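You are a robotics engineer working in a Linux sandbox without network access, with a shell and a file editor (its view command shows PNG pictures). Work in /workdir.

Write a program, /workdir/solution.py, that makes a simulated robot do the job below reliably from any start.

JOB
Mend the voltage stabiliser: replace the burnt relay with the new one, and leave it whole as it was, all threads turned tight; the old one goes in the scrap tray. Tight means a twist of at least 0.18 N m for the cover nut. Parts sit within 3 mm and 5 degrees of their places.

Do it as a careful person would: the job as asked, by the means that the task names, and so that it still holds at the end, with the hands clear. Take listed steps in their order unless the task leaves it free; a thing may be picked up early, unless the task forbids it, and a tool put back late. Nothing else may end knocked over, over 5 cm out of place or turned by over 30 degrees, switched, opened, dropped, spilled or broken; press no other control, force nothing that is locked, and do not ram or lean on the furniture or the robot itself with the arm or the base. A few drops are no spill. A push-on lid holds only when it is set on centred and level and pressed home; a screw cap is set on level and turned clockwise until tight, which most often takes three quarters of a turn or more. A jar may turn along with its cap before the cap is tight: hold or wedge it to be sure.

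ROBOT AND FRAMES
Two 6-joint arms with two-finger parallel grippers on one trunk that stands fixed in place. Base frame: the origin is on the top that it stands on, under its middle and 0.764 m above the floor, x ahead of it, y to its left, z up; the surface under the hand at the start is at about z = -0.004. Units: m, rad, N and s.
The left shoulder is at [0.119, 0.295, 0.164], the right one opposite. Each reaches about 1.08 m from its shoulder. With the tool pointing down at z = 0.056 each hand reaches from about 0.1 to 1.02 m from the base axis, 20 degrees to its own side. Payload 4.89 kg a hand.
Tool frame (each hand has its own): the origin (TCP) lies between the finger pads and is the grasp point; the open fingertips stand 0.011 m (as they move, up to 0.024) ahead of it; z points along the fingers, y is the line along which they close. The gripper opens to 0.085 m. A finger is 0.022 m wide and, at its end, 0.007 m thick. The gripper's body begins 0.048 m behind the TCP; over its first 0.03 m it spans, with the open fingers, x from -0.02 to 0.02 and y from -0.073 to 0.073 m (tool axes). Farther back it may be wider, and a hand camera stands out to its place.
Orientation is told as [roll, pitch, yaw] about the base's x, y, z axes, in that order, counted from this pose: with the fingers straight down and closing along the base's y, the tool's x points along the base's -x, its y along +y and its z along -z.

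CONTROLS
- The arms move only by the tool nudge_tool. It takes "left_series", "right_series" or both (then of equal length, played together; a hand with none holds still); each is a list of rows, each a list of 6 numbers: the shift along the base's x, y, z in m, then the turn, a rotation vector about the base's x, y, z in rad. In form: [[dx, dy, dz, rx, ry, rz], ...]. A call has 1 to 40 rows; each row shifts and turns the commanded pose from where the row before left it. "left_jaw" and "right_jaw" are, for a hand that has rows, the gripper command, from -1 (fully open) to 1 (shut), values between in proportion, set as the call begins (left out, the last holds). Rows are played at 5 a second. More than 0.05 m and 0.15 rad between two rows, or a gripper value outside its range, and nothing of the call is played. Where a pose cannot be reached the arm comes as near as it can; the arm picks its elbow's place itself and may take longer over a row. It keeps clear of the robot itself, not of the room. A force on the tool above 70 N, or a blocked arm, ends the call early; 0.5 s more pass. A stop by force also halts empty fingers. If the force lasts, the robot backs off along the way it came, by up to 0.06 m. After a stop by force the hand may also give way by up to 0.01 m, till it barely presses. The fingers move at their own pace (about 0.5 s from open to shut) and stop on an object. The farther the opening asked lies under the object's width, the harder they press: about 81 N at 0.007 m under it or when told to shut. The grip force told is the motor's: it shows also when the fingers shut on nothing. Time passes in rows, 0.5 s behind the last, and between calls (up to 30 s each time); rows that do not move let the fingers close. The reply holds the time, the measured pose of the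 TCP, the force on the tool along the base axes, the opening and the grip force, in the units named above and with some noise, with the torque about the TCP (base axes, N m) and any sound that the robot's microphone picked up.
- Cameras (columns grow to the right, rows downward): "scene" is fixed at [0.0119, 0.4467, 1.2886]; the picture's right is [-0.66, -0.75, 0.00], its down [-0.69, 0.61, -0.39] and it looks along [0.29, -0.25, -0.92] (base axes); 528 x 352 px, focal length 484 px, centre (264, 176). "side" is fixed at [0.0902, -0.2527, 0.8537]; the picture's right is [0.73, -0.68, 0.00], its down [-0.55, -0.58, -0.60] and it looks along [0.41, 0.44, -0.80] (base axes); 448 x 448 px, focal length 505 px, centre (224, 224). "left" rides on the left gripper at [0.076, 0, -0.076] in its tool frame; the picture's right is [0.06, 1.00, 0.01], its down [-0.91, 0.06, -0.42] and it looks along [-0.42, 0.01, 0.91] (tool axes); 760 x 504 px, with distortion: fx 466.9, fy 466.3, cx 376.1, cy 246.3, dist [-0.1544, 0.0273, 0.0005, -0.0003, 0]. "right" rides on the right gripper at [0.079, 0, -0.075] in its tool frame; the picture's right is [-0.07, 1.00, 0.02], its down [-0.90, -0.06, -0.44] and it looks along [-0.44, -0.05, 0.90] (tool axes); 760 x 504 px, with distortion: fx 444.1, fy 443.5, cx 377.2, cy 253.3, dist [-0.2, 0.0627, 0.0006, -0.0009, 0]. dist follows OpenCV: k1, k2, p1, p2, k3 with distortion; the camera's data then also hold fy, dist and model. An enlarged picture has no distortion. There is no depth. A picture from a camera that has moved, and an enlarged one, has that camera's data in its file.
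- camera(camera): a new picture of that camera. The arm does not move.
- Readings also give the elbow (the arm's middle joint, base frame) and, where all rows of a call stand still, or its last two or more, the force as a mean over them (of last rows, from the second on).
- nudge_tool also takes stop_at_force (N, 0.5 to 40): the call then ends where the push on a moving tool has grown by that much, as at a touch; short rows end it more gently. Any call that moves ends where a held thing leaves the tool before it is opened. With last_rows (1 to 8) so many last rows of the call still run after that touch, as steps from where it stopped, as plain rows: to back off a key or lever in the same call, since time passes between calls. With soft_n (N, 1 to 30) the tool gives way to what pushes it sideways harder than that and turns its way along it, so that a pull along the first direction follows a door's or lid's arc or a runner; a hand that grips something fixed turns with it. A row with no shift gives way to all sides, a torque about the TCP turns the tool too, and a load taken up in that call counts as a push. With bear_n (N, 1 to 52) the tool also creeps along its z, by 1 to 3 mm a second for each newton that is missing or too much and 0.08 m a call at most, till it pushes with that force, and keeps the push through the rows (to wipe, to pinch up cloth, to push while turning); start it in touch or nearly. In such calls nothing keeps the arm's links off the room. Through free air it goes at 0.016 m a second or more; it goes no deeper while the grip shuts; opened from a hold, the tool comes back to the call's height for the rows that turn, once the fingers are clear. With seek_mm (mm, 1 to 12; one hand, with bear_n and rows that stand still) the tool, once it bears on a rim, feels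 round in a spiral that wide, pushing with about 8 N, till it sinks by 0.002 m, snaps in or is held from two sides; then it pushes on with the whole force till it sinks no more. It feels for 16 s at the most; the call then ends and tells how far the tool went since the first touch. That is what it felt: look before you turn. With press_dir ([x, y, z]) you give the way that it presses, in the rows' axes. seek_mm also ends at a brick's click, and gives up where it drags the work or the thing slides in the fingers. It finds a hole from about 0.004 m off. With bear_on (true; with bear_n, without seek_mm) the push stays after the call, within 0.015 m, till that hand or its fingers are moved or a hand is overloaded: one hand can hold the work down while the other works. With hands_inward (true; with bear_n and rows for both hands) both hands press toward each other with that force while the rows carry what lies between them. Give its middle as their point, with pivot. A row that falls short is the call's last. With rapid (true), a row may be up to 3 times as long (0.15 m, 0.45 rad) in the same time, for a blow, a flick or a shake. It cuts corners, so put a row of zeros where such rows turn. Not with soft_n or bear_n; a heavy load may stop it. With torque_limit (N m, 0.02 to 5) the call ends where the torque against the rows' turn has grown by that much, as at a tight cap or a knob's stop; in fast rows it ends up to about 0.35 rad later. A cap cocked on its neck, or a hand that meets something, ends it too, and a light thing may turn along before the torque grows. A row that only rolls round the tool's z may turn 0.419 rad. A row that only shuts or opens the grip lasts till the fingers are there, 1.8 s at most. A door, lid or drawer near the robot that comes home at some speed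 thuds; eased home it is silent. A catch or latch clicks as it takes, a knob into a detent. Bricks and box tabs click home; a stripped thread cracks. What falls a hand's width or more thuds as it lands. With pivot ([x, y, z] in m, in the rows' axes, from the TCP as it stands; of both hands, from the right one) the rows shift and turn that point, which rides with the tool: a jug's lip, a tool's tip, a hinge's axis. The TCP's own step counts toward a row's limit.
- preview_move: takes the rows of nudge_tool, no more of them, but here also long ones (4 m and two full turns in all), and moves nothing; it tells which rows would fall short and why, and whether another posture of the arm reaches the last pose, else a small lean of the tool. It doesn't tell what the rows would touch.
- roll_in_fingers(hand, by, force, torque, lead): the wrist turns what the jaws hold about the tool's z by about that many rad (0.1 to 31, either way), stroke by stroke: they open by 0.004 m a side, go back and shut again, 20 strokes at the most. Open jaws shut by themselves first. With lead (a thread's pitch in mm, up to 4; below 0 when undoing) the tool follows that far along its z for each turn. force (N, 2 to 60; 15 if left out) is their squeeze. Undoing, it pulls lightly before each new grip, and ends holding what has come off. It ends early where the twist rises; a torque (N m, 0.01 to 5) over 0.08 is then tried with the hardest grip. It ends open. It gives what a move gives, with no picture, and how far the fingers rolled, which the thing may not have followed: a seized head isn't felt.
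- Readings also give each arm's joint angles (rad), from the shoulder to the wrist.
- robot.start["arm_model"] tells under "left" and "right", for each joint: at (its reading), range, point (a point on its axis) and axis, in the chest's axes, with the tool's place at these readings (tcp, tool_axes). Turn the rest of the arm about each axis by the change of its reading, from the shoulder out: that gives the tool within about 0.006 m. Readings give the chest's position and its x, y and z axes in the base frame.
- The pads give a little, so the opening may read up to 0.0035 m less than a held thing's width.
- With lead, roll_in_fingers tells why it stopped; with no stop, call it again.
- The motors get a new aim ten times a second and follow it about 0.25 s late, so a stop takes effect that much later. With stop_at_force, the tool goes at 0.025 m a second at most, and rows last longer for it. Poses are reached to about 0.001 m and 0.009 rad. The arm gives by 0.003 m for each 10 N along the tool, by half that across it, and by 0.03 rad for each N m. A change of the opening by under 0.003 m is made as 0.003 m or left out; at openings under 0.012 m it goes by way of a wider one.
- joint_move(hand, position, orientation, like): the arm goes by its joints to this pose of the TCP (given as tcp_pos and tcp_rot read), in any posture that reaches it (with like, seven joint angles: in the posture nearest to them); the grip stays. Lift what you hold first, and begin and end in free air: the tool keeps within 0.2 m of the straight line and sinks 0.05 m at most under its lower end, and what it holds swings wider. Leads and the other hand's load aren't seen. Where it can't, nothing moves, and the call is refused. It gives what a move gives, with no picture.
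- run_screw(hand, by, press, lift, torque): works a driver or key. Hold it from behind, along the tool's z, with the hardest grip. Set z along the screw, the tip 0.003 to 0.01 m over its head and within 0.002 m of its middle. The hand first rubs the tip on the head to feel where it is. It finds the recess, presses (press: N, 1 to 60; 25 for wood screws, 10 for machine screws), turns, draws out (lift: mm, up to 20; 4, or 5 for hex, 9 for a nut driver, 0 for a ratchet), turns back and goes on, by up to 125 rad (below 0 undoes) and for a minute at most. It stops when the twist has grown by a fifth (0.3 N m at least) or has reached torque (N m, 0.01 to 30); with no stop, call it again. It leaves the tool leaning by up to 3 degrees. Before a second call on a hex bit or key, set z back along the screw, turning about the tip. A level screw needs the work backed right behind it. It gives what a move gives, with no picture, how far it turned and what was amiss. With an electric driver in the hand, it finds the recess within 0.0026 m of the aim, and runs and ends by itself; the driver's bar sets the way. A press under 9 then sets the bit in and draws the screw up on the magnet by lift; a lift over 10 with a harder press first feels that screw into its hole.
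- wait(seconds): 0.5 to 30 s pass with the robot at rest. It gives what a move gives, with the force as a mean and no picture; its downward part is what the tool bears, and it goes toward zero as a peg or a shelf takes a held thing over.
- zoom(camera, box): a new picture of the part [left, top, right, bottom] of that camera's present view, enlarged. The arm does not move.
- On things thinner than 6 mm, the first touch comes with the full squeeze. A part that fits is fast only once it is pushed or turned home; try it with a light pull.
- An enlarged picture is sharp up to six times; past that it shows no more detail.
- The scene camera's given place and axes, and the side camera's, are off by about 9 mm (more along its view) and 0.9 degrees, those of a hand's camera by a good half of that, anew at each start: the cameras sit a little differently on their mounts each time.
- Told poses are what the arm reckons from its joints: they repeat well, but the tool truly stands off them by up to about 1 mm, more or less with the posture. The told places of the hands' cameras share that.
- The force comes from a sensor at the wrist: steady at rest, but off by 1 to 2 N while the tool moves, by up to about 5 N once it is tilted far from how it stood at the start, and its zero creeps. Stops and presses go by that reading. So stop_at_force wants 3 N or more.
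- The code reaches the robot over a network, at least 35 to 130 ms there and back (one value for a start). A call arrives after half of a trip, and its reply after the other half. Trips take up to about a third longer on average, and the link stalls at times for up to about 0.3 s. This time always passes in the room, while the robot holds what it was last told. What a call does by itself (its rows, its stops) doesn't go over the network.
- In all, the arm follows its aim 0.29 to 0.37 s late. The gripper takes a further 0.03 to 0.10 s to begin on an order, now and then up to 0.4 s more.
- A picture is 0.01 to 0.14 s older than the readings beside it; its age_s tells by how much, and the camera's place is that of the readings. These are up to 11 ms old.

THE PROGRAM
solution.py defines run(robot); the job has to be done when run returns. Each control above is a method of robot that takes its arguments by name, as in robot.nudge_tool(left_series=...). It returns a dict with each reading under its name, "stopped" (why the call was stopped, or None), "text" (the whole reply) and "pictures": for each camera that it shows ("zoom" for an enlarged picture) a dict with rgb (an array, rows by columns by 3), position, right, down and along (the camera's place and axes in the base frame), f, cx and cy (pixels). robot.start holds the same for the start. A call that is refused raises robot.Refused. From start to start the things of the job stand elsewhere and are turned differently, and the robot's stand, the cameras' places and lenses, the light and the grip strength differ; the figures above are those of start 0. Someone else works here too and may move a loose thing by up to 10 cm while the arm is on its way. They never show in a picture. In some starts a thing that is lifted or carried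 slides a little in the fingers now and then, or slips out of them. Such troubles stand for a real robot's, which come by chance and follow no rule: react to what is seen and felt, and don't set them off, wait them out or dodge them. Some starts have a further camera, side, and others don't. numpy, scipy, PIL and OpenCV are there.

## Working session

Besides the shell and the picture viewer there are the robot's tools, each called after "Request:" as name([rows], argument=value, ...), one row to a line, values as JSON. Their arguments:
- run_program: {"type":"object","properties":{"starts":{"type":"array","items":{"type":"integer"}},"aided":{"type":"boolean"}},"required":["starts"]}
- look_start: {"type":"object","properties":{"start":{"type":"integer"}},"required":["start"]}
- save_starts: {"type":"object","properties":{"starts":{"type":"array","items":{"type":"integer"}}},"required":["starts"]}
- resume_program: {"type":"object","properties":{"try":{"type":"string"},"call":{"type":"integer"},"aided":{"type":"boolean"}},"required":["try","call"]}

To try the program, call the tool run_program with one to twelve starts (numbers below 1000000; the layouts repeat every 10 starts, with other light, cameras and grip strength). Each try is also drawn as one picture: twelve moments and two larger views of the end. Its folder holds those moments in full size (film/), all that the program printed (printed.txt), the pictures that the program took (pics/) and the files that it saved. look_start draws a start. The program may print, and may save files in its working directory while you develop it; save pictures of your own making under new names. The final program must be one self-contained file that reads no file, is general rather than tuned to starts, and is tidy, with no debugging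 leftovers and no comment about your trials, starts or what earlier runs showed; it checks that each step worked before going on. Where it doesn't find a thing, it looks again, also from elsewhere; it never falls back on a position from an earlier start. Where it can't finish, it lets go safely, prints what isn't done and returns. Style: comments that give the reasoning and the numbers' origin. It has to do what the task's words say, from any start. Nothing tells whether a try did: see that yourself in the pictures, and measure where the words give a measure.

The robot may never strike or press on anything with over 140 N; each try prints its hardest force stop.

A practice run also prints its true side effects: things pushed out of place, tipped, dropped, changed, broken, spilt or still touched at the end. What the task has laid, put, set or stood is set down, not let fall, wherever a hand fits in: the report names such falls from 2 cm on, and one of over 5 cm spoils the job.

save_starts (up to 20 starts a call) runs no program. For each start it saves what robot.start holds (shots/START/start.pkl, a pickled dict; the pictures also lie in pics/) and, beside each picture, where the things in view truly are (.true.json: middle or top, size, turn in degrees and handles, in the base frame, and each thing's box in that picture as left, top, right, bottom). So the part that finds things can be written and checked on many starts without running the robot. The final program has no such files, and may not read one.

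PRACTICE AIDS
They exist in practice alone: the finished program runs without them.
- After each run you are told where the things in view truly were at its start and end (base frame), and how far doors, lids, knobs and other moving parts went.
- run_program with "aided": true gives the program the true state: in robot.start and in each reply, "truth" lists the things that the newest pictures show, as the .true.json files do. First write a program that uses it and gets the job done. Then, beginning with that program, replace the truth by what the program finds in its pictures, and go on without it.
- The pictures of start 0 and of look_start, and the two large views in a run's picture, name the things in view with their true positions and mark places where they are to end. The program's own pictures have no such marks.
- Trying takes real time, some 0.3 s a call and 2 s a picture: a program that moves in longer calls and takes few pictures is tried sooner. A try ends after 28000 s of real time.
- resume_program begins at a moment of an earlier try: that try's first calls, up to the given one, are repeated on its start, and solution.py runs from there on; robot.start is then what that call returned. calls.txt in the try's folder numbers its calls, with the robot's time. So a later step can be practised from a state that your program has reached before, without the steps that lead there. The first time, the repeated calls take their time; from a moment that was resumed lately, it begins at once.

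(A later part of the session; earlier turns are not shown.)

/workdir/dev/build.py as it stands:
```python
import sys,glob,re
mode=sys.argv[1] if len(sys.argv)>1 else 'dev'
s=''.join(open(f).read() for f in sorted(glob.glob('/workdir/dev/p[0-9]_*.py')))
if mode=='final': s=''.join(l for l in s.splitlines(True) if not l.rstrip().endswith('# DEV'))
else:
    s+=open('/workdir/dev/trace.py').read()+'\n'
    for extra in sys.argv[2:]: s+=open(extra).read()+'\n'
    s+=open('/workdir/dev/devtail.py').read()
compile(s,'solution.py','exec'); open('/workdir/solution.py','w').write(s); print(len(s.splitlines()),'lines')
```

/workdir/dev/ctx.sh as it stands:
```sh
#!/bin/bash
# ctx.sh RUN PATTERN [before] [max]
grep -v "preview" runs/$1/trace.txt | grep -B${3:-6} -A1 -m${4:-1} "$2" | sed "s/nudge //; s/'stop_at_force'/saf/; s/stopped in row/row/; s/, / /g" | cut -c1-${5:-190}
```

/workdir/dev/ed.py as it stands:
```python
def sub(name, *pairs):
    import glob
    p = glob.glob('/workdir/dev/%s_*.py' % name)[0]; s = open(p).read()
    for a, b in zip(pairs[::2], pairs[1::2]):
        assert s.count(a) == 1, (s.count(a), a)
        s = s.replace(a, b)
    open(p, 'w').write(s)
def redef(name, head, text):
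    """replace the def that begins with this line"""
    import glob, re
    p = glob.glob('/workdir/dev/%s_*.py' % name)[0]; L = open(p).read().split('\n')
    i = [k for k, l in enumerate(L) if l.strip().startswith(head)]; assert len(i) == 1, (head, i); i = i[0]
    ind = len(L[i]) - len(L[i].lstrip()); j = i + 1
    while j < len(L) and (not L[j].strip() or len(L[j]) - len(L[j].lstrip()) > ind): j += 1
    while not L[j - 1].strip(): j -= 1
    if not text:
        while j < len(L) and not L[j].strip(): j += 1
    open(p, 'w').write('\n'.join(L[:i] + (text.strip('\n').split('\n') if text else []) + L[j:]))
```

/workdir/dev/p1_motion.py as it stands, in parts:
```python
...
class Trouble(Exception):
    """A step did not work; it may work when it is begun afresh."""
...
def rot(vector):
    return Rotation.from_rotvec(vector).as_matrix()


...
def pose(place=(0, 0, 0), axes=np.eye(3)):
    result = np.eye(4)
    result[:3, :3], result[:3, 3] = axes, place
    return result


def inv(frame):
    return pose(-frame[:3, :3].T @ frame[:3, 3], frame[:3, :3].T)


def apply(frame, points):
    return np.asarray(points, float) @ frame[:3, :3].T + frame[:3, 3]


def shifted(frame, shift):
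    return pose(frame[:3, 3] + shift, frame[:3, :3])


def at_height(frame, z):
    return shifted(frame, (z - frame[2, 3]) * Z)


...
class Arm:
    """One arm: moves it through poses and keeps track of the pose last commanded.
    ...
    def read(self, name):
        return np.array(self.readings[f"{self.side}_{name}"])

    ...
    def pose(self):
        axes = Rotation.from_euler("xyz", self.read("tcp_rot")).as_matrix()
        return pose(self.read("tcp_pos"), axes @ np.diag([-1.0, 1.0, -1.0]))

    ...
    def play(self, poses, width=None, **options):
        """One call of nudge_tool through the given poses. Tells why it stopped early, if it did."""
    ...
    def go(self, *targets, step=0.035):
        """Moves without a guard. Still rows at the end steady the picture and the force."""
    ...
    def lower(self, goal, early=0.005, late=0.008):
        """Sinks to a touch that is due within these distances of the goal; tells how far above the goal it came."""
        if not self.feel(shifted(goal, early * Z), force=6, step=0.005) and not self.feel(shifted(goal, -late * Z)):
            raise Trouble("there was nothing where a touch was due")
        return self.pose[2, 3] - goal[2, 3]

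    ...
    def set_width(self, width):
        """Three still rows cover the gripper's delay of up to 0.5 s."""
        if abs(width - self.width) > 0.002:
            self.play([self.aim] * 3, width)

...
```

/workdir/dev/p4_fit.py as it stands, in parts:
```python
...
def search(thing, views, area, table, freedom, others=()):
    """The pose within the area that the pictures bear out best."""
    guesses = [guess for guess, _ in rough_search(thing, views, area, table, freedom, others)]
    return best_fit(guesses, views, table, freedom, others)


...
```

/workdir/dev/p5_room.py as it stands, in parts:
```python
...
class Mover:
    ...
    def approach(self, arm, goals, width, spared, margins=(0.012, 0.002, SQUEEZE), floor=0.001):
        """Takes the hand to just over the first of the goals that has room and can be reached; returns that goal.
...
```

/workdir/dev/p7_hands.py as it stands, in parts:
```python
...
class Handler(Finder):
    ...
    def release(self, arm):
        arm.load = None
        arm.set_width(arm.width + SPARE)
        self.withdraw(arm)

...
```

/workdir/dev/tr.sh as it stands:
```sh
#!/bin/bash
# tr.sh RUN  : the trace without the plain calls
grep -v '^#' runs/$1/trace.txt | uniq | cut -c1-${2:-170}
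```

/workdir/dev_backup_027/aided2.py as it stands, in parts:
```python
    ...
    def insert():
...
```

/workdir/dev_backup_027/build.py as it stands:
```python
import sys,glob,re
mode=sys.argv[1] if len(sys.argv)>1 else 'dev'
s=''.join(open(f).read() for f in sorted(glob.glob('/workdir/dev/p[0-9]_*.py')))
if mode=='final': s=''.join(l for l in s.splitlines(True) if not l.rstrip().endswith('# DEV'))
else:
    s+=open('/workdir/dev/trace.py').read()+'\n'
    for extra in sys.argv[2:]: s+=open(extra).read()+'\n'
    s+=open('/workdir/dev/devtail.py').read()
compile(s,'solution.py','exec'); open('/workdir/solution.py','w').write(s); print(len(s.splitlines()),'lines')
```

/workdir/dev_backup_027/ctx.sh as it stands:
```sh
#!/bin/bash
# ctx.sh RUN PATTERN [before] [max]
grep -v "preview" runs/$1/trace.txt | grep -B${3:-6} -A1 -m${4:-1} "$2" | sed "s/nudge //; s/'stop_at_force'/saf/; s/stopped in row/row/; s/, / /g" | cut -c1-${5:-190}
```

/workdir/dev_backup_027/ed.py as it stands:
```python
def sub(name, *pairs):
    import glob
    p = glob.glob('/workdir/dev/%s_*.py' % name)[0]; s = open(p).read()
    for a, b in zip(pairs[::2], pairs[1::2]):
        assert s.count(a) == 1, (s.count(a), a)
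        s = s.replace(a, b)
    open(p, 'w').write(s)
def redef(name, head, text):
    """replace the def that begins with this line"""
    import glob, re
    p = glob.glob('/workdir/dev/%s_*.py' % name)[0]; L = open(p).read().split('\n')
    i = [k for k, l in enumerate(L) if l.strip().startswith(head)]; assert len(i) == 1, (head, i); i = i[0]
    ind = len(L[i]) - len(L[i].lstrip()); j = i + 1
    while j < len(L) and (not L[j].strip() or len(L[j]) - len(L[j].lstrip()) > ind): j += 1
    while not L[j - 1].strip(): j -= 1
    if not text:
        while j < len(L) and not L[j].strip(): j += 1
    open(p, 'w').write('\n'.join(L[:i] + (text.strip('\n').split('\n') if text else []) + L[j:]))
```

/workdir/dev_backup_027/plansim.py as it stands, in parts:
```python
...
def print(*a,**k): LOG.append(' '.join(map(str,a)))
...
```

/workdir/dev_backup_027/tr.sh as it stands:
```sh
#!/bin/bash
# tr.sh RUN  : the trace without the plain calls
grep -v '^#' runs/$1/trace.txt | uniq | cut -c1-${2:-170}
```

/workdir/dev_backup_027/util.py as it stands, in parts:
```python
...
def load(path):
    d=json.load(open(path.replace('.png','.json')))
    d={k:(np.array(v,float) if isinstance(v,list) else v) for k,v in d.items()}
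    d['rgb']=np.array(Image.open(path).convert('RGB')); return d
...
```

View /workdir/runs/028_start46/film.png

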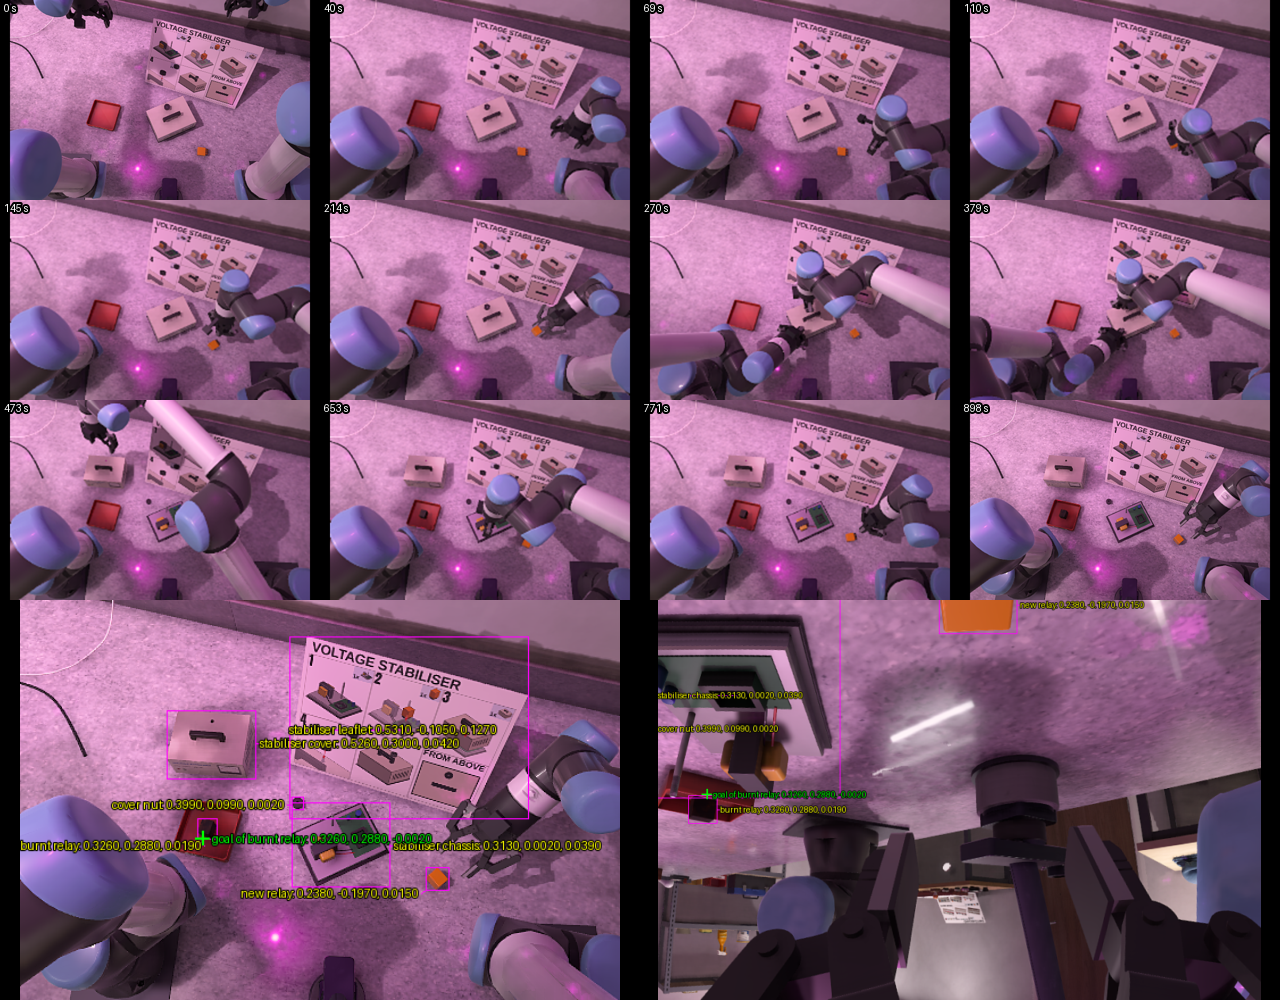

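```bash
cd /workdir && grep -ho "passed its limit at [0-9]* N\|hardest at [0-9]* N" runs/*/printed.txt | sort | uniq -c; grep "^#392" runs/028_start46/trace.txt; for r in 41 42 43 44 45 49; do echo == $r; dev/tr.sh 028_start$r 170 | grep -B2 -A6 "Beginning"; done; grep -h twists runs/028_*/trace.txt
```

```text
      1 hardest at 110 N
      5 hardest at 148 N
     71 hardest at 70 N
      1 hardest at 84 N
      2 passed its limit at 110 N
      1 passed its limit at 148 N
      4 passed its limit at 70 N
      2 passed its limit at 84 N
#392 t714 nudge r [0.243, -0.1847, 0.0216] [0.002, -0.004, 0.548] F [0.1, 0.1, -0.3] T [0.0, 0.0, -0.01] w 0.0422 93.6 {'stop_at_force': 4} stops so far: 1, the hardest at 70 N | stopped in row 5 (right hand): the force on the tool passed its limit at 70 N (the readings are from after the stop); the commanded pose is now the measured one 
== 41
   refit new relay 0.71 176 @[321 -72   4] tilt 90 ERR [ 0.2  0.2 -0.1] yaw 0.1 truetilt 90
   glance new relay 0.04 -38 @[322 -73   4] tilt 90 ERR [ 55.7 -28.5  -0.1] yaw -6.9 truetilt 90
Beginning afresh: the new relay is no longer where it was.
      at stand_new_relay_up:1419 > stand_aside:1369 > take:1208 > grip:1196 > glance:1109
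   refit new relay 0.01 -82 @[330 -71  21] tilt 20 ERR [ 64.  -27.2  17.4] yaw -11.7 truetilt 90
   searched new relay 0.75 181 @[266 -44   4] tilt 90 ERR [ 0.1  0.4 -0.1] yaw 0.1 truetilt 90
   refit new relay 0.68 163 @[266 -44   4] tilt 90 ERR [ 0.1  0.5 -0.1] yaw 0.0 truetilt 90
   glance new relay 0.68 56 @[266 -44   4] tilt 90 ERR [ 0.3  0.3 -0.1] yaw -0.2 truetilt 90
   refit new relay 0.66 162 @[261 -46   4] tilt 90 ERR [-0.2 -0.1 -0.1] yaw 0.2 truetilt 90
== 42
   refit nut 0.81 114 @[558 219   5] tilt 0 ERR [0.2 0.2 0. ] yaw -7.6 truetilt 0
   glance nut 0.05 -19 @[558 220   5] tilt 0 ERR [ 9.8 78.2  0. ] yaw -5.5 truetilt 0
Beginning afresh: the nut is no longer where it was.
      at put_nut_on:1538 > fetch:1381 > take:1208 > grip:1196 > glance:1109
   refit cover 0.79 249 @[420 100  53] tilt 0 ERR [-0.6  0.4  0.4] yaw 0.4 truetilt 0
   refit nut 0.11 -43 @[557 226  10] tilt 96 ERR [ 9.3 83.9  4.6] yaw 39.5 truetilt 0
   searched nut 0.82 79 @[548 143   5] tilt 0 ERR [0.  0.6 0. ] yaw -54.6 truetilt 0
   refit nut 0.78 104 @[548 143   5] tilt 0 ERR [-0.   0.9  0. ] yaw -61.5 truetilt 0
   glance nut 0.80 26 @[548 143   5] tilt 0 ERR [0.2 0.7 0. ] yaw -60.3 truetilt 0
== 43
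   refit new relay 0.59 80 @[280 -80  18] tilt 0 ERR [ 0.5  0.1 -0.4] yaw 0.8 truetilt 0
   glance new relay 0.00 -33 @[283 -79  18] tilt 0 ERR [ -6.7 -65.   -0.4] yaw 5.9 truetilt 0
Beginning afresh: the new relay is no longer where it was.
      at plug_new_relay_in:1647 > fetch:1381 > take:1208 > grip:1196 > glance:1109
   refit chassis 0.77 503 @[350 203  40] tilt 0 ERR [ 0.5 -0.3 -0.7] yaw 0.2 truetilt 0
   refit new relay 0.00 -83 @[278 -82  19] tilt 0 ERR [-12.1 -67.9   0.9] yaw 6.0 truetilt 0
   searched new relay 0.49 61 @[290 -14  18] tilt 0 ERR [-0.5 -0.1 -0.4] yaw 0.5 truetilt 0
   refit new relay 0.52 52 @[290 -14  18] tilt 0 ERR [-0.4 -0.1 -0.4] yaw 0.6 truetilt 0
   glance new relay 0.62 33 @[290 -15  18] tilt 0 ERR [-0.3 -0.6 -0.4] yaw 0.4 truetilt 0
== 44
   glance cover 0.87 79 @[425 -83  48] tilt 0 ERR [0.8 0.5 0.5] yaw -0.3 truetilt 0
   grip cover 0.43 11 moved 3.2 was @[321 219 174] tilt 0 ERR [ 0.4 -0.3 14.4] yaw -0.0 truetilt 0
Beginning afresh: the cover slid in the fingers.
      at put_cover_on:1562 > fetch:1384 > check_grip:1118
   refit cover 0.80 239 @[424 -24  48] tilt 0 ERR [ 0.1 -0.1  0.5] yaw -0.0 truetilt 0
   glance cover 0.86 75 @[424 -24  48] tilt 0 ERR [ 0.3 -0.1  0.5] yaw -0.1 truetilt 0
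   grip cover 0.78 42 moved 0.2 was @[321 219 176] tilt 0 ERR [ 1.  -0.   0.6] yaw -0.1 truetilt 0
   refit cover 0.79 231 @[321 219  55] tilt 0 ERR [ 0.7  0.2 -0.2] yaw -0.1 truetilt 0
== done: put the cover on 662.8
== 45
   refit cover 0.80 268 @[309 158  45] tilt 0 ERR [ 0.1 -1.1 -0.7] yaw 0.3 truetilt 0
   glance cover 0.81 63 @[309 158  45] tilt 0 ERR [-0.  -1.1 -0.7] yaw 0.2 truetilt 0
Beginning afresh: the cover slipped out of the fingers.
      at take_cover_off:1554 > stand_aside:1369 > take:1210 > withdraw:995 > go:228 > play:216
   refit cover 0.23 -39 @[304 159  90] tilt 0 ERR [-4.1 -1.5 44.3] yaw 0.3 truetilt 0
   searched cover 0.80 274 @[308 159  46] tilt 0 ERR [-0.4 -0.6 -0.4] yaw 0.4 truetilt 0
   refit cover 0.79 261 @[308 159  45] tilt 0 ERR [-0.3 -0.7 -0.6] yaw 0.4 truetilt 0
   glance cover 0.81 61 @[308 159  45] tilt 0 ERR [-0.1 -1.  -0.6] yaw 0.3 truetilt 0
   refit cover 0.77 255 @[ 427 -198   39] tilt 0 ERR [-0.5 -0.5 -0.2] yaw 0.4 truetilt 0
--
   refit nut 0.73 93 @[199  59  -1] tilt 0 ERR [-0.1 -0.9 -0.2] yaw 16.4 truetilt 0
   glance nut 0.76 34 @[199  59  -1] tilt 0 ERR [-0.1 -1.  -0.2] yaw 15.5 truetilt 0
Beginning afresh: the nut slipped out of the fingers.
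      at put_nut_on:1538 > fetch:1383 > approach:969 > travel:945 > go:228 > play:216
   refit cover 0.81 276 @[306 160  45] tilt 0 ERR [ 0.2 -0.9 -0.6] yaw -0.3 truetilt 0
   refit nut 0.06 -53 @[242  89 110] tilt 12 ERR [ 53.8  53.5 107.5] yaw -31.1 truetilt 90
   refit nut 0.20 -22 @[239  94 122] tilt 102 ERR [ 51.2  59.3 118.8] yaw 47.8 truetilt 90
   searched nut 0.75 85 @[188  35   3] tilt 90 ERR [-0.3  0.1  0.1] yaw 89.6 truetilt 90
   refit nut 0.71 90 @[188  35   3] tilt 90 ERR [-0.2  0.5  0.1] yaw 89.6 truetilt 90
== 49
   refit cover 0.80 223 @[206 121  42] tilt 0 ERR [-0.1  0.5  0. ] yaw 0.1 truetilt 0
   glance cover 0.05 -33 @[205 120  42] tilt 0 ERR [43.9 82.6  0. ] yaw -0.7 truetilt 0
Beginning afresh: the cover is no longer where it was.
      at put_cover_on:1562 > fetch:1381 > take:1208 > grip:1196 > glance:1109
   refit chassis 0.83 553 @[387 147  38] tilt 0 ERR [-0.2  0.  -0.9] yaw 0.3 truetilt 0
   refit cover 0.07 -107 @[210 118  52] tilt 0 ERR [49.3 81.4  9.6] yaw 0.2 truetilt 0
   searched cover 0.72 186 @[161  38  41] tilt 0 ERR [ 0.5  0.6 -0.8] yaw -0.2 truetilt 0
   refit cover 0.78 213 @[162  38  42] tilt 0 ERR [0.6 0.6 0. ] yaw -0.2 truetilt 0
   glance cover 0.78 58 @[162  37  42] tilt 0 ERR [0.9 0.  0. ] yaw 0.1 truetilt 0
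   twists -0.03 [0.   0.07] gap 0.0
   twists -0.04 [0.3  0.37 0.42] gap 0.0
   twists 0.0 [0.14 0.22 0.27 0.36 0.45] gap 0.0
   twists 0.0 [0.02 0.08] gap 0.0
   twists 0.01 [0.22 0.33 0.45] gap 0.0
   twists 0.01 [0.19 0.25 0.32 0.02 0.41] gap 0.0
   twists 0.03 [0.38 0.45] gap 0.0
   twists 0.0 [0. 0.] gap 0.0
   twists -0.02 [0.03 0.03] gap 0.0
   twists 0.01 [0.05 0.1 ] gap 0.0
   twists 0.0 [0.25 0.27 0.5  0.33] gap 0.0
   twists 0.01 [-0.02  0.  ] gap 0.6
   twists 0.01 [0.   0.01] gap 0.0
   twists 0.0 [0.31 0.39 0.38] gap 0.0
   twists 0.03 [0.   0.01] gap 0.0
   twists 0.03 [0.21 0.27 0.35 0.38] gap 0.0
   twists 0.06 [0.2  0.23 0.3  0.35 0.46] gap 0.0
```

```bash
cd /workdir && grep -h -B3 "passed its limit at \(148\|110\|84\) N" runs/00*/printed.txt | cut -c1-260 | head -30
```

```text
      L [-10.5, 14.0, 41.6] [0.2898, 0.1918, 0.0823]
up t 175.7 p [0.3089, 0.1133, 0.0645] r [-0.004, -0.263, 1.902] F [0.0, 0.5, -0.1] T [-0.1, 0.0, 0.0] w 0.0319 gf 57.2 stop stopped in row 3 (left hand): the force on the tool passed i
      L [0.9, -0.3, 1.9] [0.2905, 0.1896, 0.0806]
   >> heard: pop | stops so far: 1, the hardest at 148 N | stopped in row 3 (left hand): the force on the tool passed its limit at 148 N (the readings are from after the stop); the commanded pose is now the measured one
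--
      L [-3.1, 4.2, 19.2] [0.3048, 0.2198, 0.0421]
   TRUE burnt relay [0.291, 0.182, 0.052] -115.0 1 [0.03, 0.075]
   TRUE stabiliser chassis [0.322, 0.216, 0.045] -115.0 0 [-0.003, 0.092]
#87 t217 nudge l [0.3013, 0.2259, 0.0783] [-0.017, 0.082, -1.995] F [-0.6, 0.7, -5.2] T [0.17, -0.25, -0.06] w 0.0 0.1  stops so far: 1, the hardest at 110 N | stopped in row 4 (left hand): the force on the tool passed its limit at 110 N (the readings are from
--
    ~~~~^^^^^^^^^^^^^^^^^^^^
  File "solution.py", line 185, in go
    raise Trouble(reply["stopped"])
<run_path>.Trouble: stopped in row 4 (left hand): the force on the tool passed its limit at 110 N (the readings are from after the stop) (hand on the other arm); the commanded pose is now the measured one
--
      L [-2.7, 4.9, 18.4] [0.4105, 0.078, 0.044]
   TRUE burnt relay [0.411, 0.041, 0.056] -95.0 1 [0.035, 0.077]
   TRUE stabiliser chassis [0.429, 0.079, 0.044] -95.0 0 [0.0, 0.089]
#102 t201 nudge l [0.4063, 0.0842, 0.079] [-0.028, 0.091, -1.644] F [0.3, 0.8, -0.4] T [-0.12, 0.03, 0.0] w 0.0 35.9  stops so far: 1, the hardest at 84 N | stopped in row 4 (left hand): the force on the tool passed its limit at 84 N (the readings are from aft
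--
    ~~~~^^^^^^^^^^^^^^^^^^^^
  File "solution.py", line 185, in go
    raise Trouble(reply["stopped"])
<run_path>.Trouble: stopped in row 4 (left hand): the force on the tool passed its limit at 84 N (the readings are from after the stop) (hand on the other arm); the commanded pose is now the measured one
```

```bash
cd /workdir && python - <<'E'
import sys; sys.path.insert(0,'dev')
from ed import *
redef('p7','def set_down','''
    def set_down(self, arm, frames, margins):
        goal = self.approach(arm, (frame @ inv(arm.grip) for frame in frames), arm.width, (), margins, floor=-0.001)
        early = arm.lower(goal, late=0.04)
        arm.load.frame = shifted(arm.load.frame, -early * Z)  # what has slid in the fingers touches early
        arm.grip = inv(arm.pose) @ arm.load.frame
        if early > 0.022:  # it hardly slides that far, so something may lie there: another spot will tell
            self.clutter = np.vstack([self.clutter, at_height(arm.load.frame, self.table)[:3, 3]])
            raise Trouble(f"the {arm.load.name} touched down too early")
        self.release(arm)
''')
E
for f in runs/0{18,19,2}*/trace.txt; do grep -h "^Beginning" $f | cut -c19-90 | sort -u | sed "s|\$| ${f:5:3}|"; done | sed 's/row [0-9]*/row N/' | awk '{r=$NF; $NF=""; a[$0]=a[$0]" "r; n[$0]++} END {for (k in a) print n[k], k, substr(a[k], length(a[k])-30)}' | sort -rn
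```

```text
9 the cover slipped out of the fingers.  022 023 023 023 025 026 027 028
8 the new relay slipped out of the fingers.  020 022 023 023 024 027 027 028
8 the new relay is no longer where it was.  018 020 020 024 027 027 028 028
8 the burnt relay slipped out of the fingers.  026 026 026 026 027 027 027 027
7 the camera couldn't get a view.   018 018 019 020 020 020 026
6 the right hand has no room to get there.   026 026 026 026 027 027
5 the left hand has no room to get there.   019 019 019 020 026
3 the nut slid in the fingers.   022 023 023
3 the new relay didn't find the socket.   026 026 027
3 the left arm has no way out.   024 024 024
3 it slipped out of the fingers.   019 019 019
2 the right arm has no way out.   019 020
2 the push didn't build up.   026 026
2 the nut slipped out of the fingers.   023 028
2 the new relay slid in the fingers.   026 027
2 the fingers lost the nut.   026 026
2 the burnt relay wasn't found.   019 026
2 the box gave way under the hand that was to hold it.   022 022
1 there was nothing where a touch was due.   023
1 the nut is no longer where it was.   028
1 the new relay came down on something.   028
1 the left hand fell short of its goal.   023
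1 the fingers met something on the way to the burnt relay.   026
1 the fingers didn't get the new relay.   023
1 the fingers didn't get the burnt relay.   026
1 the cover slid in the fingers.   028
1 the cover is no longer where it was.   028
1 the cover didn't find its place.   023
1 the burnt relay didn't come out.   018
1 stopped in row N (right hand): the force on the tool passed its limit at   027
```

```bash
cd /workdir && dev/ctx.sh 028_start46 "slipped out" 4 3 250; for f in runs/02[02345789]*/trace.txt; do n=$(grep -c "^Beginning.*\(slipped\|slid\)" $f); [ $n -gt 1 ] && echo $f $(grep "^Beginning.*\(slipped\|slid\)" $f | cut -c23-38 | tr '\n' '|'); done
```

```text
#95 t137 r [0.2159 -0.1701 0.0196] [0.0 -0.785 -1.134] F [0.3 -2.4 0.4] T [0.22 0.05 0.13] w 0.0503 0.2 {saf: 6}  
#96 t138 r [0.2158 -0.1699 0.0198] [0.0 -0.785 -1.133] F [0.4 -2.3 0.3] T [0.16 0.09 0.07] w 0.032 92.7 {'right_jaw': 1.0}  
#97 t140 r [0.2158 -0.1702 0.0493] [0.0 -0.785 -1.133] F [0.9 -2.3 -0.9] T [0.13 0.06 0.05] w 0.032 93.1   
#99 t143 r [0.2354 -0.1918 0.0569] [-0.244 0.15 -0.875] F [-0.5 0.1 0.1] T [-0.02 -0.05 0.03] w 0.0 75.3  row 10 (right hand): the held thing left the tool; the commanded pose is now the measured one 
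Beginning afresh: the new relay slipped out of the fingers.
      at stand_new_relay_up:1419 > stand_aside:1370 > put_aside:1363 > put_on_table:1273 > set_down:1245 > approach:969 > travel:945 > go:228 > play:216
--
#344 t628 r [0.2606 -0.1816 0.0351] [0.001 -0.005 -0.962] F [0.4 0.3 0.7] T [-0.05 0.06 0.0] w 0.05 0.5 {saf: 6}  
#345 t630 r [0.2606 -0.1816 0.0353] [0.003 -0.005 -0.962] F [-1.0 -0.2 3.7] T [-0.03 -0.04 0.01] w 0.032 93.3 {'right_jaw': 1.0}  
#346 t631 r [0.2604 -0.1817 0.0647] [0.001 -0.005 -0.962] F [0.4 0.4 -0.3] T [-0.05 0.04 0.01] w 0.032 92.7   
#348 t634 r [0.2711 -0.156 0.0709] [0.004 -0.002 -0.384] F [0.1 -0.1 0.2] T [0.01 0.0 0.01] w 0.0 71.3  row 7 (right hand): the held thing left the tool; the commanded pose is now the measured one 
Beginning afresh: the new relay slipped out of the fingers.
      at plug_new_relay_in:1647 > fetch:1383 > approach:969 > travel:945 > go:228 > play:216
--
#420 t762 r [0.2346 -0.1713 0.0201] [-0.004 0.787 2.121] F [0.3 -1.9 0.3] T [0.17 0.06 0.12] w 0.0503 0.0 {saf: 6} stops so far: 1 the hardest at 70 N 
#421 t764 r [0.2346 -0.171 0.0202] [0.005 0.783 2.126] F [1.0 -2.0 0.8] T [0.14 0.01 0.1] w 0.032 93.2 {'right_jaw': 1.0} stops so far: 1 the hardest at 70 N 
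#422 t766 r [0.2342 -0.1713 0.0494] [0.007 0.782 2.128] F [0.3 -1.9 -1.1] T [0.1 0.01 0.09] w 0.032 92.9  stops so far: 1 the hardest at 70 N 
#424 t769 r [0.257 -0.1996 0.0575] [0.025 -0.401 2.07] F [-0.5 1.3 -0.4] T [-0.12 -0.05 -0.01] w 0.0 67.7  stops so far: 1 the hardest at 70 N | row 13 (right hand): the held thing left the tool; the commanded pose is now the measured one 
Beginning afresh: the new relay slipped out of the fingers.
      at plug_new_relay_in:1645 > stand_aside:1370 > put_aside:1363 > put_on_table:1273 > set_down:1245 > approach:969 > travel:945 > go:228 > play:216
runs/020_start8/trace.txt new relay slippe|new relay slippe|new relay slippe|
runs/022_start4/trace.txt nut slid in the |nut slid in the |
runs/022_start7/trace.txt new relay slippe|cover slipped ou|
runs/023_start21/trace.txt cover slipped ou|nut slid in the |
runs/023_start23/trace.txt cover slipped ou|cover slipped ou|
runs/023_start25/trace.txt nut slipped out |cover slipped ou|new relay slippe|
runs/023_start26/trace.txt new relay slippe|new relay slippe|new relay slippe|new relay slippe|new relay slippe|
runs/027_start13/trace.txt new relay slippe|cover slipped ou|burnt relay slip|new relay slid i|
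runs/027_start30/trace.txt new relay slippe|burnt relay slip|
runs/028_start45/trace.txt cover slipped ou|nut slipped out |
runs/028_start46/trace.txt new relay slippe|new relay slippe|new relay slippe|
```

```bash
cd /workdir && python - <<'E'
import glob,re
for f in sorted(glob.glob('runs/0[12]*/trace.txt'), key=lambda f:(int(re.search(r'start(\d+)',f)[1])%10,int(re.search(r'start(\d+)',f)[1]))):
    if int(f[5:8])<19: continue
    s=''; g=0
    for l in open(f):
        m=re.search(r' w 0\.03\d* (\d+\.\d)',l)
        if m and ' r [' in l: g=max(g,float(m[1]))
        if l.startswith('   glance'): s+={'new':'r','nut':'n','cov':'c'}[l[10:13]]
        if l.startswith('Beg'):
            if 'slipped' in l: s+='!' if 'burnt' not in l else ''
            elif 'slid' in l: s+='~'
            elif 'no longer' in l: s+='>'
    print(f[5:-10].ljust(12),g,s)
E
```

```text
019_start0   81.2 rnc!rc!cn!nnnnnn
026_start10  93.3 rnnnnnnnc!crrrrr~rrrrr
023_start20  64.9 rrrncrcccn
027_start30  86.2 r!rnncrcn
024_start30  86.2 rncrcn
028_start40  51.9 rncrcn
019_start1   42.2 rrnc!
020_start1   42.6 rrncrcn
026_start11  85.3 rrncrrrrrrrrrrrrrrr
023_start21  72.1 rrnc!rcn~n
024_start31  38.1 r>rrncrcn
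028_start41  39.2 r>rrncrcn
019_start2   42.2 rrnc
020_start2   42.0 rrncr>rrcn
023_start22  86.4 rrncrcn
024_start32  66.2 rrncrcn
028_start42  97.8 rrncrcn>n
022_start3   50.3 rrncrcn
020_start3   50.1 rr
026_start13  52.9 rrn
027_start13  53.2 rr!rnnc!rrr~rrcn
024_start23  50.0 rrn
025_start23  50.1 rrncrc!cn
023_start23  50.1 rrncrc!c!ccnnnnnnnnnn
024_start33  66.6 rrn
025_start33  66.9 rrncrcn
028_start43  55.1 rrncr>rcn
022_start4   62.1 rncrcn~n~n
020_start4   62.2 rnc
027_start14  42.9 rnnnc
026_start14  43.1 rnnncr
023_start24  62.2 rncrcn
024_start34  43.1 rncrcn
028_start44  69.0 rncrc~cn
022_start5   58.1 rncrcnn
019_start5   57.6 r
020_start5   57.7 rnc
023_start25  43.1 rn!nc!cr!rrcn
024_start35  54.9 rn
025_start35  55.3 rncrcn
028_start45  86.9 rnc!crcn!nnn
019_start6   34.4 rrrrrrrr
022_start6   34.4 rrncrcn
020_start6   34.5 rrrrrrrrrr
026_start16  85.4 rrnc
027_start26  93.2 r>rrrnncrcn
023_start26  93.3 rr!r!r!rncr!rr!rrcn
024_start36  63.2 rrncr!rrrcn
028_start46  94.4 rr!rncr!rr!r
022_start7   50.4 rr!rrncrc!cn
020_start7   50.2 r>rrnc!crcn
019_start7   50.3 rrnc!!!!
021_start7   0.1 
023_start27  86.2 rrncrcn
024_start37  94.6 rrncrcn
027_start37  94.1 rrnnnncrcn
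025_start37  93.9 rncrcn
028_start47  43.1 rrncrcn
020_start8   90.7 r!r!rrncr!rcn
026_start18  92.4 rnnnnnnnc
027_start18  92.1 r>rnnnc
023_start28  65.6 rncrcn
028_start48  52.3 rncrcn
020_start9   96.1 rrnc
022_start9   96.2 rrncrcnnnnnnnn
023_start29  53.3 rrncrcn~n
024_start39  47.4 rrncrcn
028_start49  85.3 rrncrc>ccn
```

```bash
cd /workdir && python - <<'E'
import glob,re,numpy as np
for f in sorted(glob.glob('runs/0[12]*/trace.txt')):
    if int(f[5:8])<19: continue
    p0=None; last=None
    for l in open(f):
        m=re.match(r'#(\d+) t(\d+) nudge r (\[.*?\]) (\[.*?\]).* w (\S+) (\S+)',l)
        if m:
            last=(int(m[1]),int(m[2]),np.array(eval(m[3])),np.array(eval(m[4])),l)
            if "'right_jaw': 1.0" in l and float(m[5])>0.008: p0=last; gf=m[6]
        if l.startswith('Beg') and 'slipped' in l and 'burnt' not in l and p0:
            d=(last[2]-p0[2])*1000; r=re.search(r'row (\d+)',last[4])
            print(f[5:-10].ljust(12),l[22:31],'gf',gf,'call',last[0],'dt',last[1]-p0[1],'h %.0f v %.0f'%(np.hypot(*d[:2]),d[2]),'drot',(last[3]-p0[3]).round(1),'row',r and r[1])
E
```

```text
019_start0   lipped ou gf 80.9 call 217 dt 122 h 92 v -54 drot [ 0.  -0.5  0. ] row 4
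019_start0   lipped ou gf 80.5 call 361 dt 1 h 1 v 41 drot [-0.  0.  0.] row 5
019_start0   lipped ou gf 81.1 call 461 dt 62 h 134 v 85 drot [ 0.   0.  -3.2] row 6
019_start1   lipped ou gf 41.6 call 238 dt 98 h 91 v -51 drot [-0.  -0.5  0. ] row 4
019_start7   lipped ou gf 49.7 call 233 dt 82 h 76 v -63 drot [ 0.  -0.5  0. ] row 3
019_start7   lipped ou gf 49.7 call 300 dt 199 h 91 v -45 drot [ 0.  -0.5 -0. ] row 4
019_start7   lipped ou gf 49.7 call 333 dt 256 h 89 v -50 drot [ 0.  -0.5 -0. ] row 4
019_start7   lipped ou gf 49.7 call 366 dt 313 h 91 v -48 drot [ 0.  -0.5 -0. ] row 4
020_start7   cover sli gf 49.3 call 216 dt 2 h 0 v 52 drot [-0. -0.  0.] row 6
020_start8   new relay gf 90.2 call 62 dt 4 h 32 v 36 drot [-0.   0.7  0.1] row 10
020_start8   new relay gf 90.1 call 95 dt 7 h 38 v 41 drot [ 0.  -1.6 -0. ] row 22
020_start8   new relay gf 90.4 call 365 dt 2 h 1 v 30 drot [0. 0. 0.] row 5
022_start7   new relay gf 50.0 call 87 dt 6 h 17 v 38 drot [-0.   1.2  0. ] row 16
022_start7   cover sli gf 50.1 call 401 dt 2 h 0 v 30 drot [0. 0. 0.] row 5
023_start21  cover sli gf 71.6 call 187 dt 6 h 178 v 24 drot [-0.  0. -0.] row 11
023_start23  cover sli gf 50.0 call 400 dt 1 h 0 v 30 drot [-0.  0. -0.] row 5
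023_start23  cover sli gf 48.9 call 424 dt 5 h 104 v 111 drot [ 0.   0.  -1.7] row 15
023_start25  nut slipp gf 42.9 call 131 dt 15 h 184 v -52 drot [ 0. -0. -0.] row 12
023_start25  cover sli gf 42.9 call 196 dt 2 h 1 v 60 drot [ 0. -0.  0.] row 7
023_start25  new relay gf 42.2 call 330 dt 4 h 27 v 35 drot [-0.  -0.   0.3] row 6
023_start26  new relay gf 92.8 call 87 dt 5 h 35 v 39 drot [-0.   1.2 -0. ] row 13
023_start26  new relay gf 91.5 call 121 dt 8 h 62 v 14 drot [-0.   1.6 -0. ] row 5
023_start26  new relay gf 91.6 call 154 dt 5 h 55 v 36 drot [-0.1  1.3 -0.1] row 16
023_start26  new relay gf 91.9 call 405 dt 6 h 91 v 67 drot [ 0. -0.  2.] row 17
023_start26  new relay gf 92.1 call 479 dt 2 h 1 v 29 drot [-0.  0. -0.] row 5
024_start36  new relay gf 62.8 call 308 dt 5 h 86 v 48 drot [-0.   0.   1.3] row 12
025_start23  cover sli gf 49.9 call 346 dt 1 h 1 v 30 drot [0. 0. 0.] row 5
026_start10  cover sli gf 92.9 call 313 dt 1 h 0 v 54 drot [0. 0. 0.] row 6
027_start13  new relay gf 52.7 call 87 dt 4 h 8 v 34 drot [ 0.2 -0.5  0.3] row 7
027_start13  cover sli gf 52.4 call 266 dt 10 h 370 v 13 drot [-0.  0.  0.] row 5
027_start30  new relay gf 85.3 call 101 dt 4 h 42 v 35 drot [-0.   0.7  0.1] row 10
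028_start45  cover sli gf 86.4 call 167 dt 2 h 0 v 50 drot [ 0. -0.  0.] row 6
028_start45  nut slipp gf 87.0 call 391 dt 3 h 49 v 115 drot [0.  0.  0.3] row 5
028_start46  new relay gf 92.7 call 99 dt 5 h 29 v 37 drot [-0.2  0.9  0.3] row 10
028_start46  new relay gf 93.3 call 348 dt 4 h 28 v 36 drot [0.  0.  0.6] row 7
028_start46  new relay gf 93.2 call 424 dt 5 h 36 v 37 drot [ 0.  -1.2 -0.1] row 13
```

```bash
cd /workdir && cat > dev/exp10.py <<'E'
# practice: does the relay creep out of a hard grip?
def run(robot):
    readings = dict(robot.start); a = Arm(robot, 'right', readings); g = a.aim; out = []
    for k in range(8):
        a.play([a.aim] * 4, _W)
        gf = a.read('finger_force')
        try:
            a.go(shifted(g, 0.03 * Z), step=0.01)
            far = shifted(g, (0.01, -0.06, 0.04)) @ pose(axes=rot(1.2 * Z))
            a.go(far); a.go(shifted(g, 0.03 * Z))
        except Trouble as t: out.append(str(t)[:40])
        if not a.holding: out.append('lost in round %d' % k); break
        out.append('%.0fN %.1fmm' % (gf, 1000 * a.lower(g)))
        a.set_width(0.05); a.go(g)
    _b.print(out)
E
echo "_W = 0" > dev/w.py; python dev/build.py dev dev/exp10.py dev/w.py
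```

```text
1794 lines
```

Request:
resume_program(try="028_start46", call=344)

```text
start 46: the program ran to its end; ended at 638 s after 5 calls; force stops 0; side effects: the hand isn't clear of st relay; picture: runs/029_start46/film.png
truly, at the start (base frame, m): stabiliser chassis middle [0.313, 0.001, 0.039], turned -64.0 degrees; stabiliser cover middle [0.313, 0.0, 0.049], turned -64.0 degrees; new relay middle [0.187, -0.133, 0.007], turned -95.0 degrees; cover nut middle [0.348, 0.018, 0.08], turned -64.0 degrees; scrap top [0.326, 0.288, -0.002], turned -100.0 degrees; stabiliser leaflet middle [0.531, -0.105, 0.127], turned -106.0 degrees; scrap tray middle [0.326, 0.288, 0.009], turned -100.0 degrees
truly, at the end (base frame, m): stabiliser chassis middle [0.313, 0.002, 0.039], turned -63.0 degrees; stabiliser cover middle [0.526, 0.3, 0.042], turned -93.0 degrees; new relay middle [0.28, -0.174, 0.01], turned -48.0 degrees; cover nut middle [0.399, 0.099, 0.002], turned 8.0 degrees; burnt relay middle [0.326, 0.288, 0.019], turned -103.0 degrees; scrap top [0.326, 0.288, -0.002], turned -100.0 degrees; stabiliser leaflet middle [0.531, -0.105, 0.127], turned -106.0 degrees; old tape strip middle [0.088, -0.546, -0.003]; white lamp wire middle [0.842, 0.597, 0.205]; taped tail of the lead middle [0.636, 0.735, -0.003]
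['lost in round 0']
```

```bash
cd /workdir && cut -c1-200 runs/029_start46/trace.txt; echo "_W = 0.0295" > dev/w.py; python dev/build.py dev dev/exp10.py dev/w.py
```

```text
#1 t630 nudge r [0.2605, -0.1817, 0.0353] [0.003, -0.005, -0.961] F [-0.8, -0.1, 3.7] T [-0.03, -0.01, 0.01] w 0.032 92.9 {'right_jaw': 1.0}  
#2 t632 nudge r [0.2603, -0.1817, 0.0645] [0.002, -0.005, -0.961] F [0.0, 0.5, -0.5] T [-0.08, 0.0, 0.0] w 0.032 93.2   
#3 t633 nudge r [0.2655, -0.2102, 0.0693] [0.003, 0.002, -1.518] F [0.3, 0.8, -0.3] T [-0.12, 0.04, 0.0] w 0.0 75.4  stopped in row 5 (right hand): the held thing left the tool; the commanded pose is 
#4 t635 nudge r [0.2702, -0.2415, 0.0755] [0.002, 0.0, -2.162] F [0.2, 0.4, -0.1] T [-0.07, 0.02, -0.01] w 0.0 74.8   
#5 t638 nudge r [0.26, -0.1814, 0.0656] [0.007, -0.007, -0.965] F [-0.1, -0.1, 0.0] T [0.02, -0.05, 0.02] w 0.0 74.3   
cpu 0.6435297
1794 lines
```

Request:
resume_program(try="028_start46", call=344)

```text
start 46: the program ran to its end; ended at 748 s after 61 calls; force stops 0; side effects: none; picture: runs/030_start46/film.png
truly, at the start (base frame, m): stabiliser chassis middle [0.313, 0.001, 0.039], turned -64.0 degrees; stabiliser cover middle [0.313, 0.0, 0.049], turned -64.0 degrees; new relay middle [0.187, -0.133, 0.007], turned -95.0 degrees; cover nut middle [0.348, 0.018, 0.08], turned -64.0 degrees; scrap top [0.326, 0.288, -0.002], turned -100.0 degrees; stabiliser leaflet middle [0.531, -0.105, 0.127], turned -106.0 degrees; scrap tray middle [0.326, 0.288, 0.009], turned -100.0 degrees
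truly, at the end (base frame, m): stabiliser chassis middle [0.313, 0.002, 0.039], turned -63.0 degrees; stabiliser cover middle [0.526, 0.3, 0.042], turned -93.0 degrees; new relay middle [0.262, -0.282, 0.007], turned -89.0 degrees; cover nut middle [0.399, 0.099, 0.002], turned 8.0 degrees; burnt relay middle [0.326, 0.288, 0.019], turned -103.0 degrees; scrap top [0.326, 0.288, -0.002], turned -100.0 degrees; stabiliser leaflet middle [0.531, -0.105, 0.127], turned -106.0 degrees; old tape strip middle [0.088, -0.546, -0.003]; white lamp wire middle [0.842, 0.597, 0.205]; taped tail of the lead middle [0.636, 0.735, -0.003]
['17N -0.1mm', '24N 0.1mm', '12N 0.2mm', '17N 0.7mm', '24N -0.3mm', '19N -0.3mm', '24N -0.4mm', 'lost in round 7']
```

```bash
cd /workdir && tail -7 runs/030_start46/trace.txt | cut -c1-200; sed -i 's/a.play(\[a.aim\] \* 4, _W)/a.play([a.aim] * 4, _W[k])/; s/for k in range(8)/for k in range(len(_W))/' dev/exp10.py; echo "_W = [0.0295] + [0] * 8" > dev/w.py; python dev/build.py dev dev/exp10.py dev/w.py
```

```text
#56 t737 nudge r [0.2605, -0.1816, 0.0347] [-0.003, 0.0, -0.957] F [0.3, 0.3, 0.4] T [-0.04, 0.05, 0.01] w 0.0496 0.0   
#57 t739 nudge r [0.2606, -0.1816, 0.0349] [-0.003, 0.0, -0.957] F [0.3, 0.0, 0.4] T [0.01, 0.02, 0.0] w 0.032 12.8 {'right_jaw': 0.306}  
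#58 t741 nudge r [0.2602, -0.1817, 0.0649] [0.003, -0.005, -0.956] F [0.1, 0.1, -0.7] T [-0.01, 0.01, -0.01] w 0.032 11.9   
#59 t743 nudge r [0.2707, -0.2412, 0.075] [-0.001, 0.0, -2.161] F [-0.1, 0.5, -0.2] T [-0.07, -0.01, 0.01] w 0.0296 0.0  stopped in row 12 (right hand): the held thing left the tool; the commanded pos
#60 t745 nudge r [0.2707, -0.2412, 0.075] [0.0, -0.002, -2.157] F [-0.2, 0.9, 0.2] T [-0.11, -0.02, 0.01] w 0.0296 0.1   
#61 t748 nudge r [0.2604, -0.1817, 0.0654] [0.007, -0.007, -0.963] F [0.1, -0.6, 0.1] T [0.09, 0.02, 0.0] w 0.0299 0.1   
cpu 0.59686353
1794 lines
```

Request:
resume_program(try="028_start46", call=344)

```text
start 46: the program ran to its end; ended at 654 s after 13 calls; force stops 0; side effects: the hand isn't clear of st relay; picture: runs/031_start46/film.png
truly, at the start (base frame, m): stabiliser chassis middle [0.313, 0.001, 0.039], turned -64.0 degrees; stabiliser cover middle [0.313, 0.0, 0.049], turned -64.0 degrees; new relay middle [0.187, -0.133, 0.007], turned -95.0 degrees; cover nut middle [0.348, 0.018, 0.08], turned -64.0 degrees; scrap top [0.326, 0.288, -0.002], turned -100.0 degrees; stabiliser leaflet middle [0.531, -0.105, 0.127], turned -106.0 degrees; scrap tray middle [0.326, 0.288, 0.009], turned -100.0 degrees
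truly, at the end (base frame, m): stabiliser chassis middle [0.313, 0.002, 0.039], turned -63.0 degrees; stabiliser cover middle [0.526, 0.3, 0.042], turned -93.0 degrees; new relay middle [0.269, -0.227, 0.015], turned -113.0 degrees; cover nut middle [0.399, 0.099, 0.002], turned 8.0 degrees; burnt relay middle [0.326, 0.288, 0.019], turned -103.0 degrees; scrap top [0.326, 0.288, -0.002], turned -100.0 degrees; stabiliser leaflet middle [0.531, -0.105, 0.127], turned -106.0 degrees; white lamp wire middle [0.842, 0.597, 0.205]; taped tail of the lead middle [0.636, 0.735, -0.003]
['17N -0.1mm', 'lost in round 1']
```

```bash
cd /workdir && cat > dev/exp11.py <<'E'
# practice: watch the relay in a hard grip
def run(robot):
    readings = dict(robot.start); a = Arm(robot, 'right', readings); g = a.aim; out = []
    def see(tag):
        r = robot.camera(camera='right'); t = [x for x in r['truth'] if x['name'] == 'new relay']
        out.append('%s t%.0f w%.1f %s' % (tag, r['clock'], 1000 * a.width, t and ((apply(inv(a.pose), t[0]['centre']) * 1000).round(1).tolist(), t[0]['tilt'])))
    a.play([a.aim] * 4, 0); see('shut')
    a.go(shifted(g, 0.008 * Z), step=0.01); see('8')
    robot.wait(seconds=6); see('wait')
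    try:
        a.go(shifted(g, (0.01, -0.06, 0.008)) @ pose(axes=rot(1.2 * Z))); see('low far')
        a.go(shifted(g, 0.008 * Z)); see('back')
        a.go(shifted(g, 0.03 * Z), step=0.01); see('30')
        for k in range(3): readings.update(robot.wait(seconds=2)); see('wait')
        a.go(shifted(g, (0.01, -0.06, 0.03))); see('shift')
        a.go(a.aim @ pose(axes=rot(1.2 * Z))); see('turn')
    except Trouble as t: out.append(str(t)[:40])
    _b.print('\n'.join(out))
E
python dev/build.py dev dev/exp11.py
```

```text
1795 lines
```

Request:
resume_program(try="028_start46", call=344, aided=true)

```text
start 46: the program crashed; ended at 630 s after 2 calls; force stops 0; side effects: st relay is still touched; picture: runs/032_start46/film.png
truly, at the start (base frame, m): stabiliser chassis middle [0.313, 0.001, 0.039], turned -64.0 degrees; stabiliser cover middle [0.313, 0.0, 0.049], turned -64.0 degrees; new relay middle [0.187, -0.133, 0.007], turned -95.0 degrees; cover nut middle [0.348, 0.018, 0.08], turned -64.0 degrees; scrap top [0.326, 0.288, -0.002], turned -100.0 degrees; stabiliser leaflet middle [0.531, -0.105, 0.127], turned -106.0 degrees; scrap tray middle [0.326, 0.288, 0.009], turned -100.0 degrees
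truly, at the end (base frame, m): stabiliser chassis middle [0.313, 0.002, 0.039], turned -63.0 degrees; stabiliser cover middle [0.526, 0.3, 0.042], turned -93.0 degrees; new relay middle [0.261, -0.181, 0.015], turned -55.0 degrees; cover nut middle [0.399, 0.099, 0.002], turned 8.0 degrees; burnt relay middle [0.326, 0.288, 0.019], turned -103.0 degrees; scrap top [0.326, 0.288, -0.002], turned -100.0 degrees; stabiliser leaflet middle [0.531, -0.105, 0.127], turned -106.0 degrees; white lamp wire middle [0.842, 0.597, 0.205]; taped tail of the lead middle [0.636, 0.735, -0.003]

Traceback (most recent call last):
  File "solution.py", line 1791, in run
    try: _run(robot)
         ~~~~^^^^^^^
  File "solution.py", line 1752, in run
    a.play([a.aim] * 4, 0); see('shut')
                            ~~~^^^^^^^^
  File "solution.py", line 1751, in see
    out.append('%s t%.0f w%.1f %s' % (tag, r['clock'], 1000 * a.width, t and ((apply(inv(a.pose), t[0]['centre']) * 1000).round(1).tolist(), t[0]['tilt'])))
                                           ~^^^^^^^^^
KeyError: 'clock'
```

```bash
cd /workdir && sed -i "s/r\['clock'\]/readings['clock']/" dev/exp11.py && python dev/build.py dev dev/exp11.py
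```

```text
1795 lines
```

Request:
resume_program(try="028_start46", call=344, aided=true)

```text
start 46: the program ran to its end; ended at 658 s after 22 calls; force stops 0; side effects: st relay is still touched; picture: runs/033_start46/film.png
truly, at the start (base frame, m): stabiliser chassis middle [0.313, 0.001, 0.039], turned -64.0 degrees; stabiliser cover middle [0.313, 0.0, 0.049], turned -64.0 degrees; new relay middle [0.187, -0.133, 0.007], turned -95.0 degrees; cover nut middle [0.348, 0.018, 0.08], turned -64.0 degrees; scrap top [0.326, 0.288, -0.002], turned -100.0 degrees; stabiliser leaflet middle [0.531, -0.105, 0.127], turned -106.0 degrees; scrap tray middle [0.326, 0.288, 0.009], turned -100.0 degrees
truly, at the end (base frame, m): stabiliser chassis middle [0.313, 0.002, 0.039], turned -63.0 degrees; stabiliser cover middle [0.526, 0.3, 0.042], turned -93.0 degrees; new relay middle [0.271, -0.241, 0.045], turned -124.0 degrees; cover nut middle [0.399, 0.099, 0.002], turned 8.0 degrees; burnt relay middle [0.326, 0.288, 0.019], turned -103.0 degrees; scrap top [0.326, 0.288, -0.002], turned -100.0 degrees; stabiliser leaflet middle [0.531, -0.105, 0.127], turned -106.0 degrees; white lamp wire middle [0.842, 0.597, 0.205]; taped tail of the lead middle [0.636, 0.735, -0.003]
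shut t630 w32.0 ([0.4, 0.7, 20.3], 0)
8 t631 w32.0 ([0.4, 0.9, 19.5], 0)
wait t631 w32.0 ([0.4, 0.9, 19.5], 0)
low far t641 w32.0 ([0.5, 0.4, 19.3], 0)
back t644 w32.0 ([0.1, 0.1, 19.7], 0)
30 t646 w32.0 ([0.2, 0.8, 19.4], 0)
wait t648 w32.0 ([0.1, 0.6, 20.0], 0)
wait t651 w32.0 ([0.1, 0.6, 20.0], 0)
wait t654 w32.0 ([0.1, 0.6, 20.0], 0)
shift t655 w32.0 ([0.1, 0.5, 19.5], 0)
turn t658 w32.0 ([0.5, -0.0, 19.8], 0)
```

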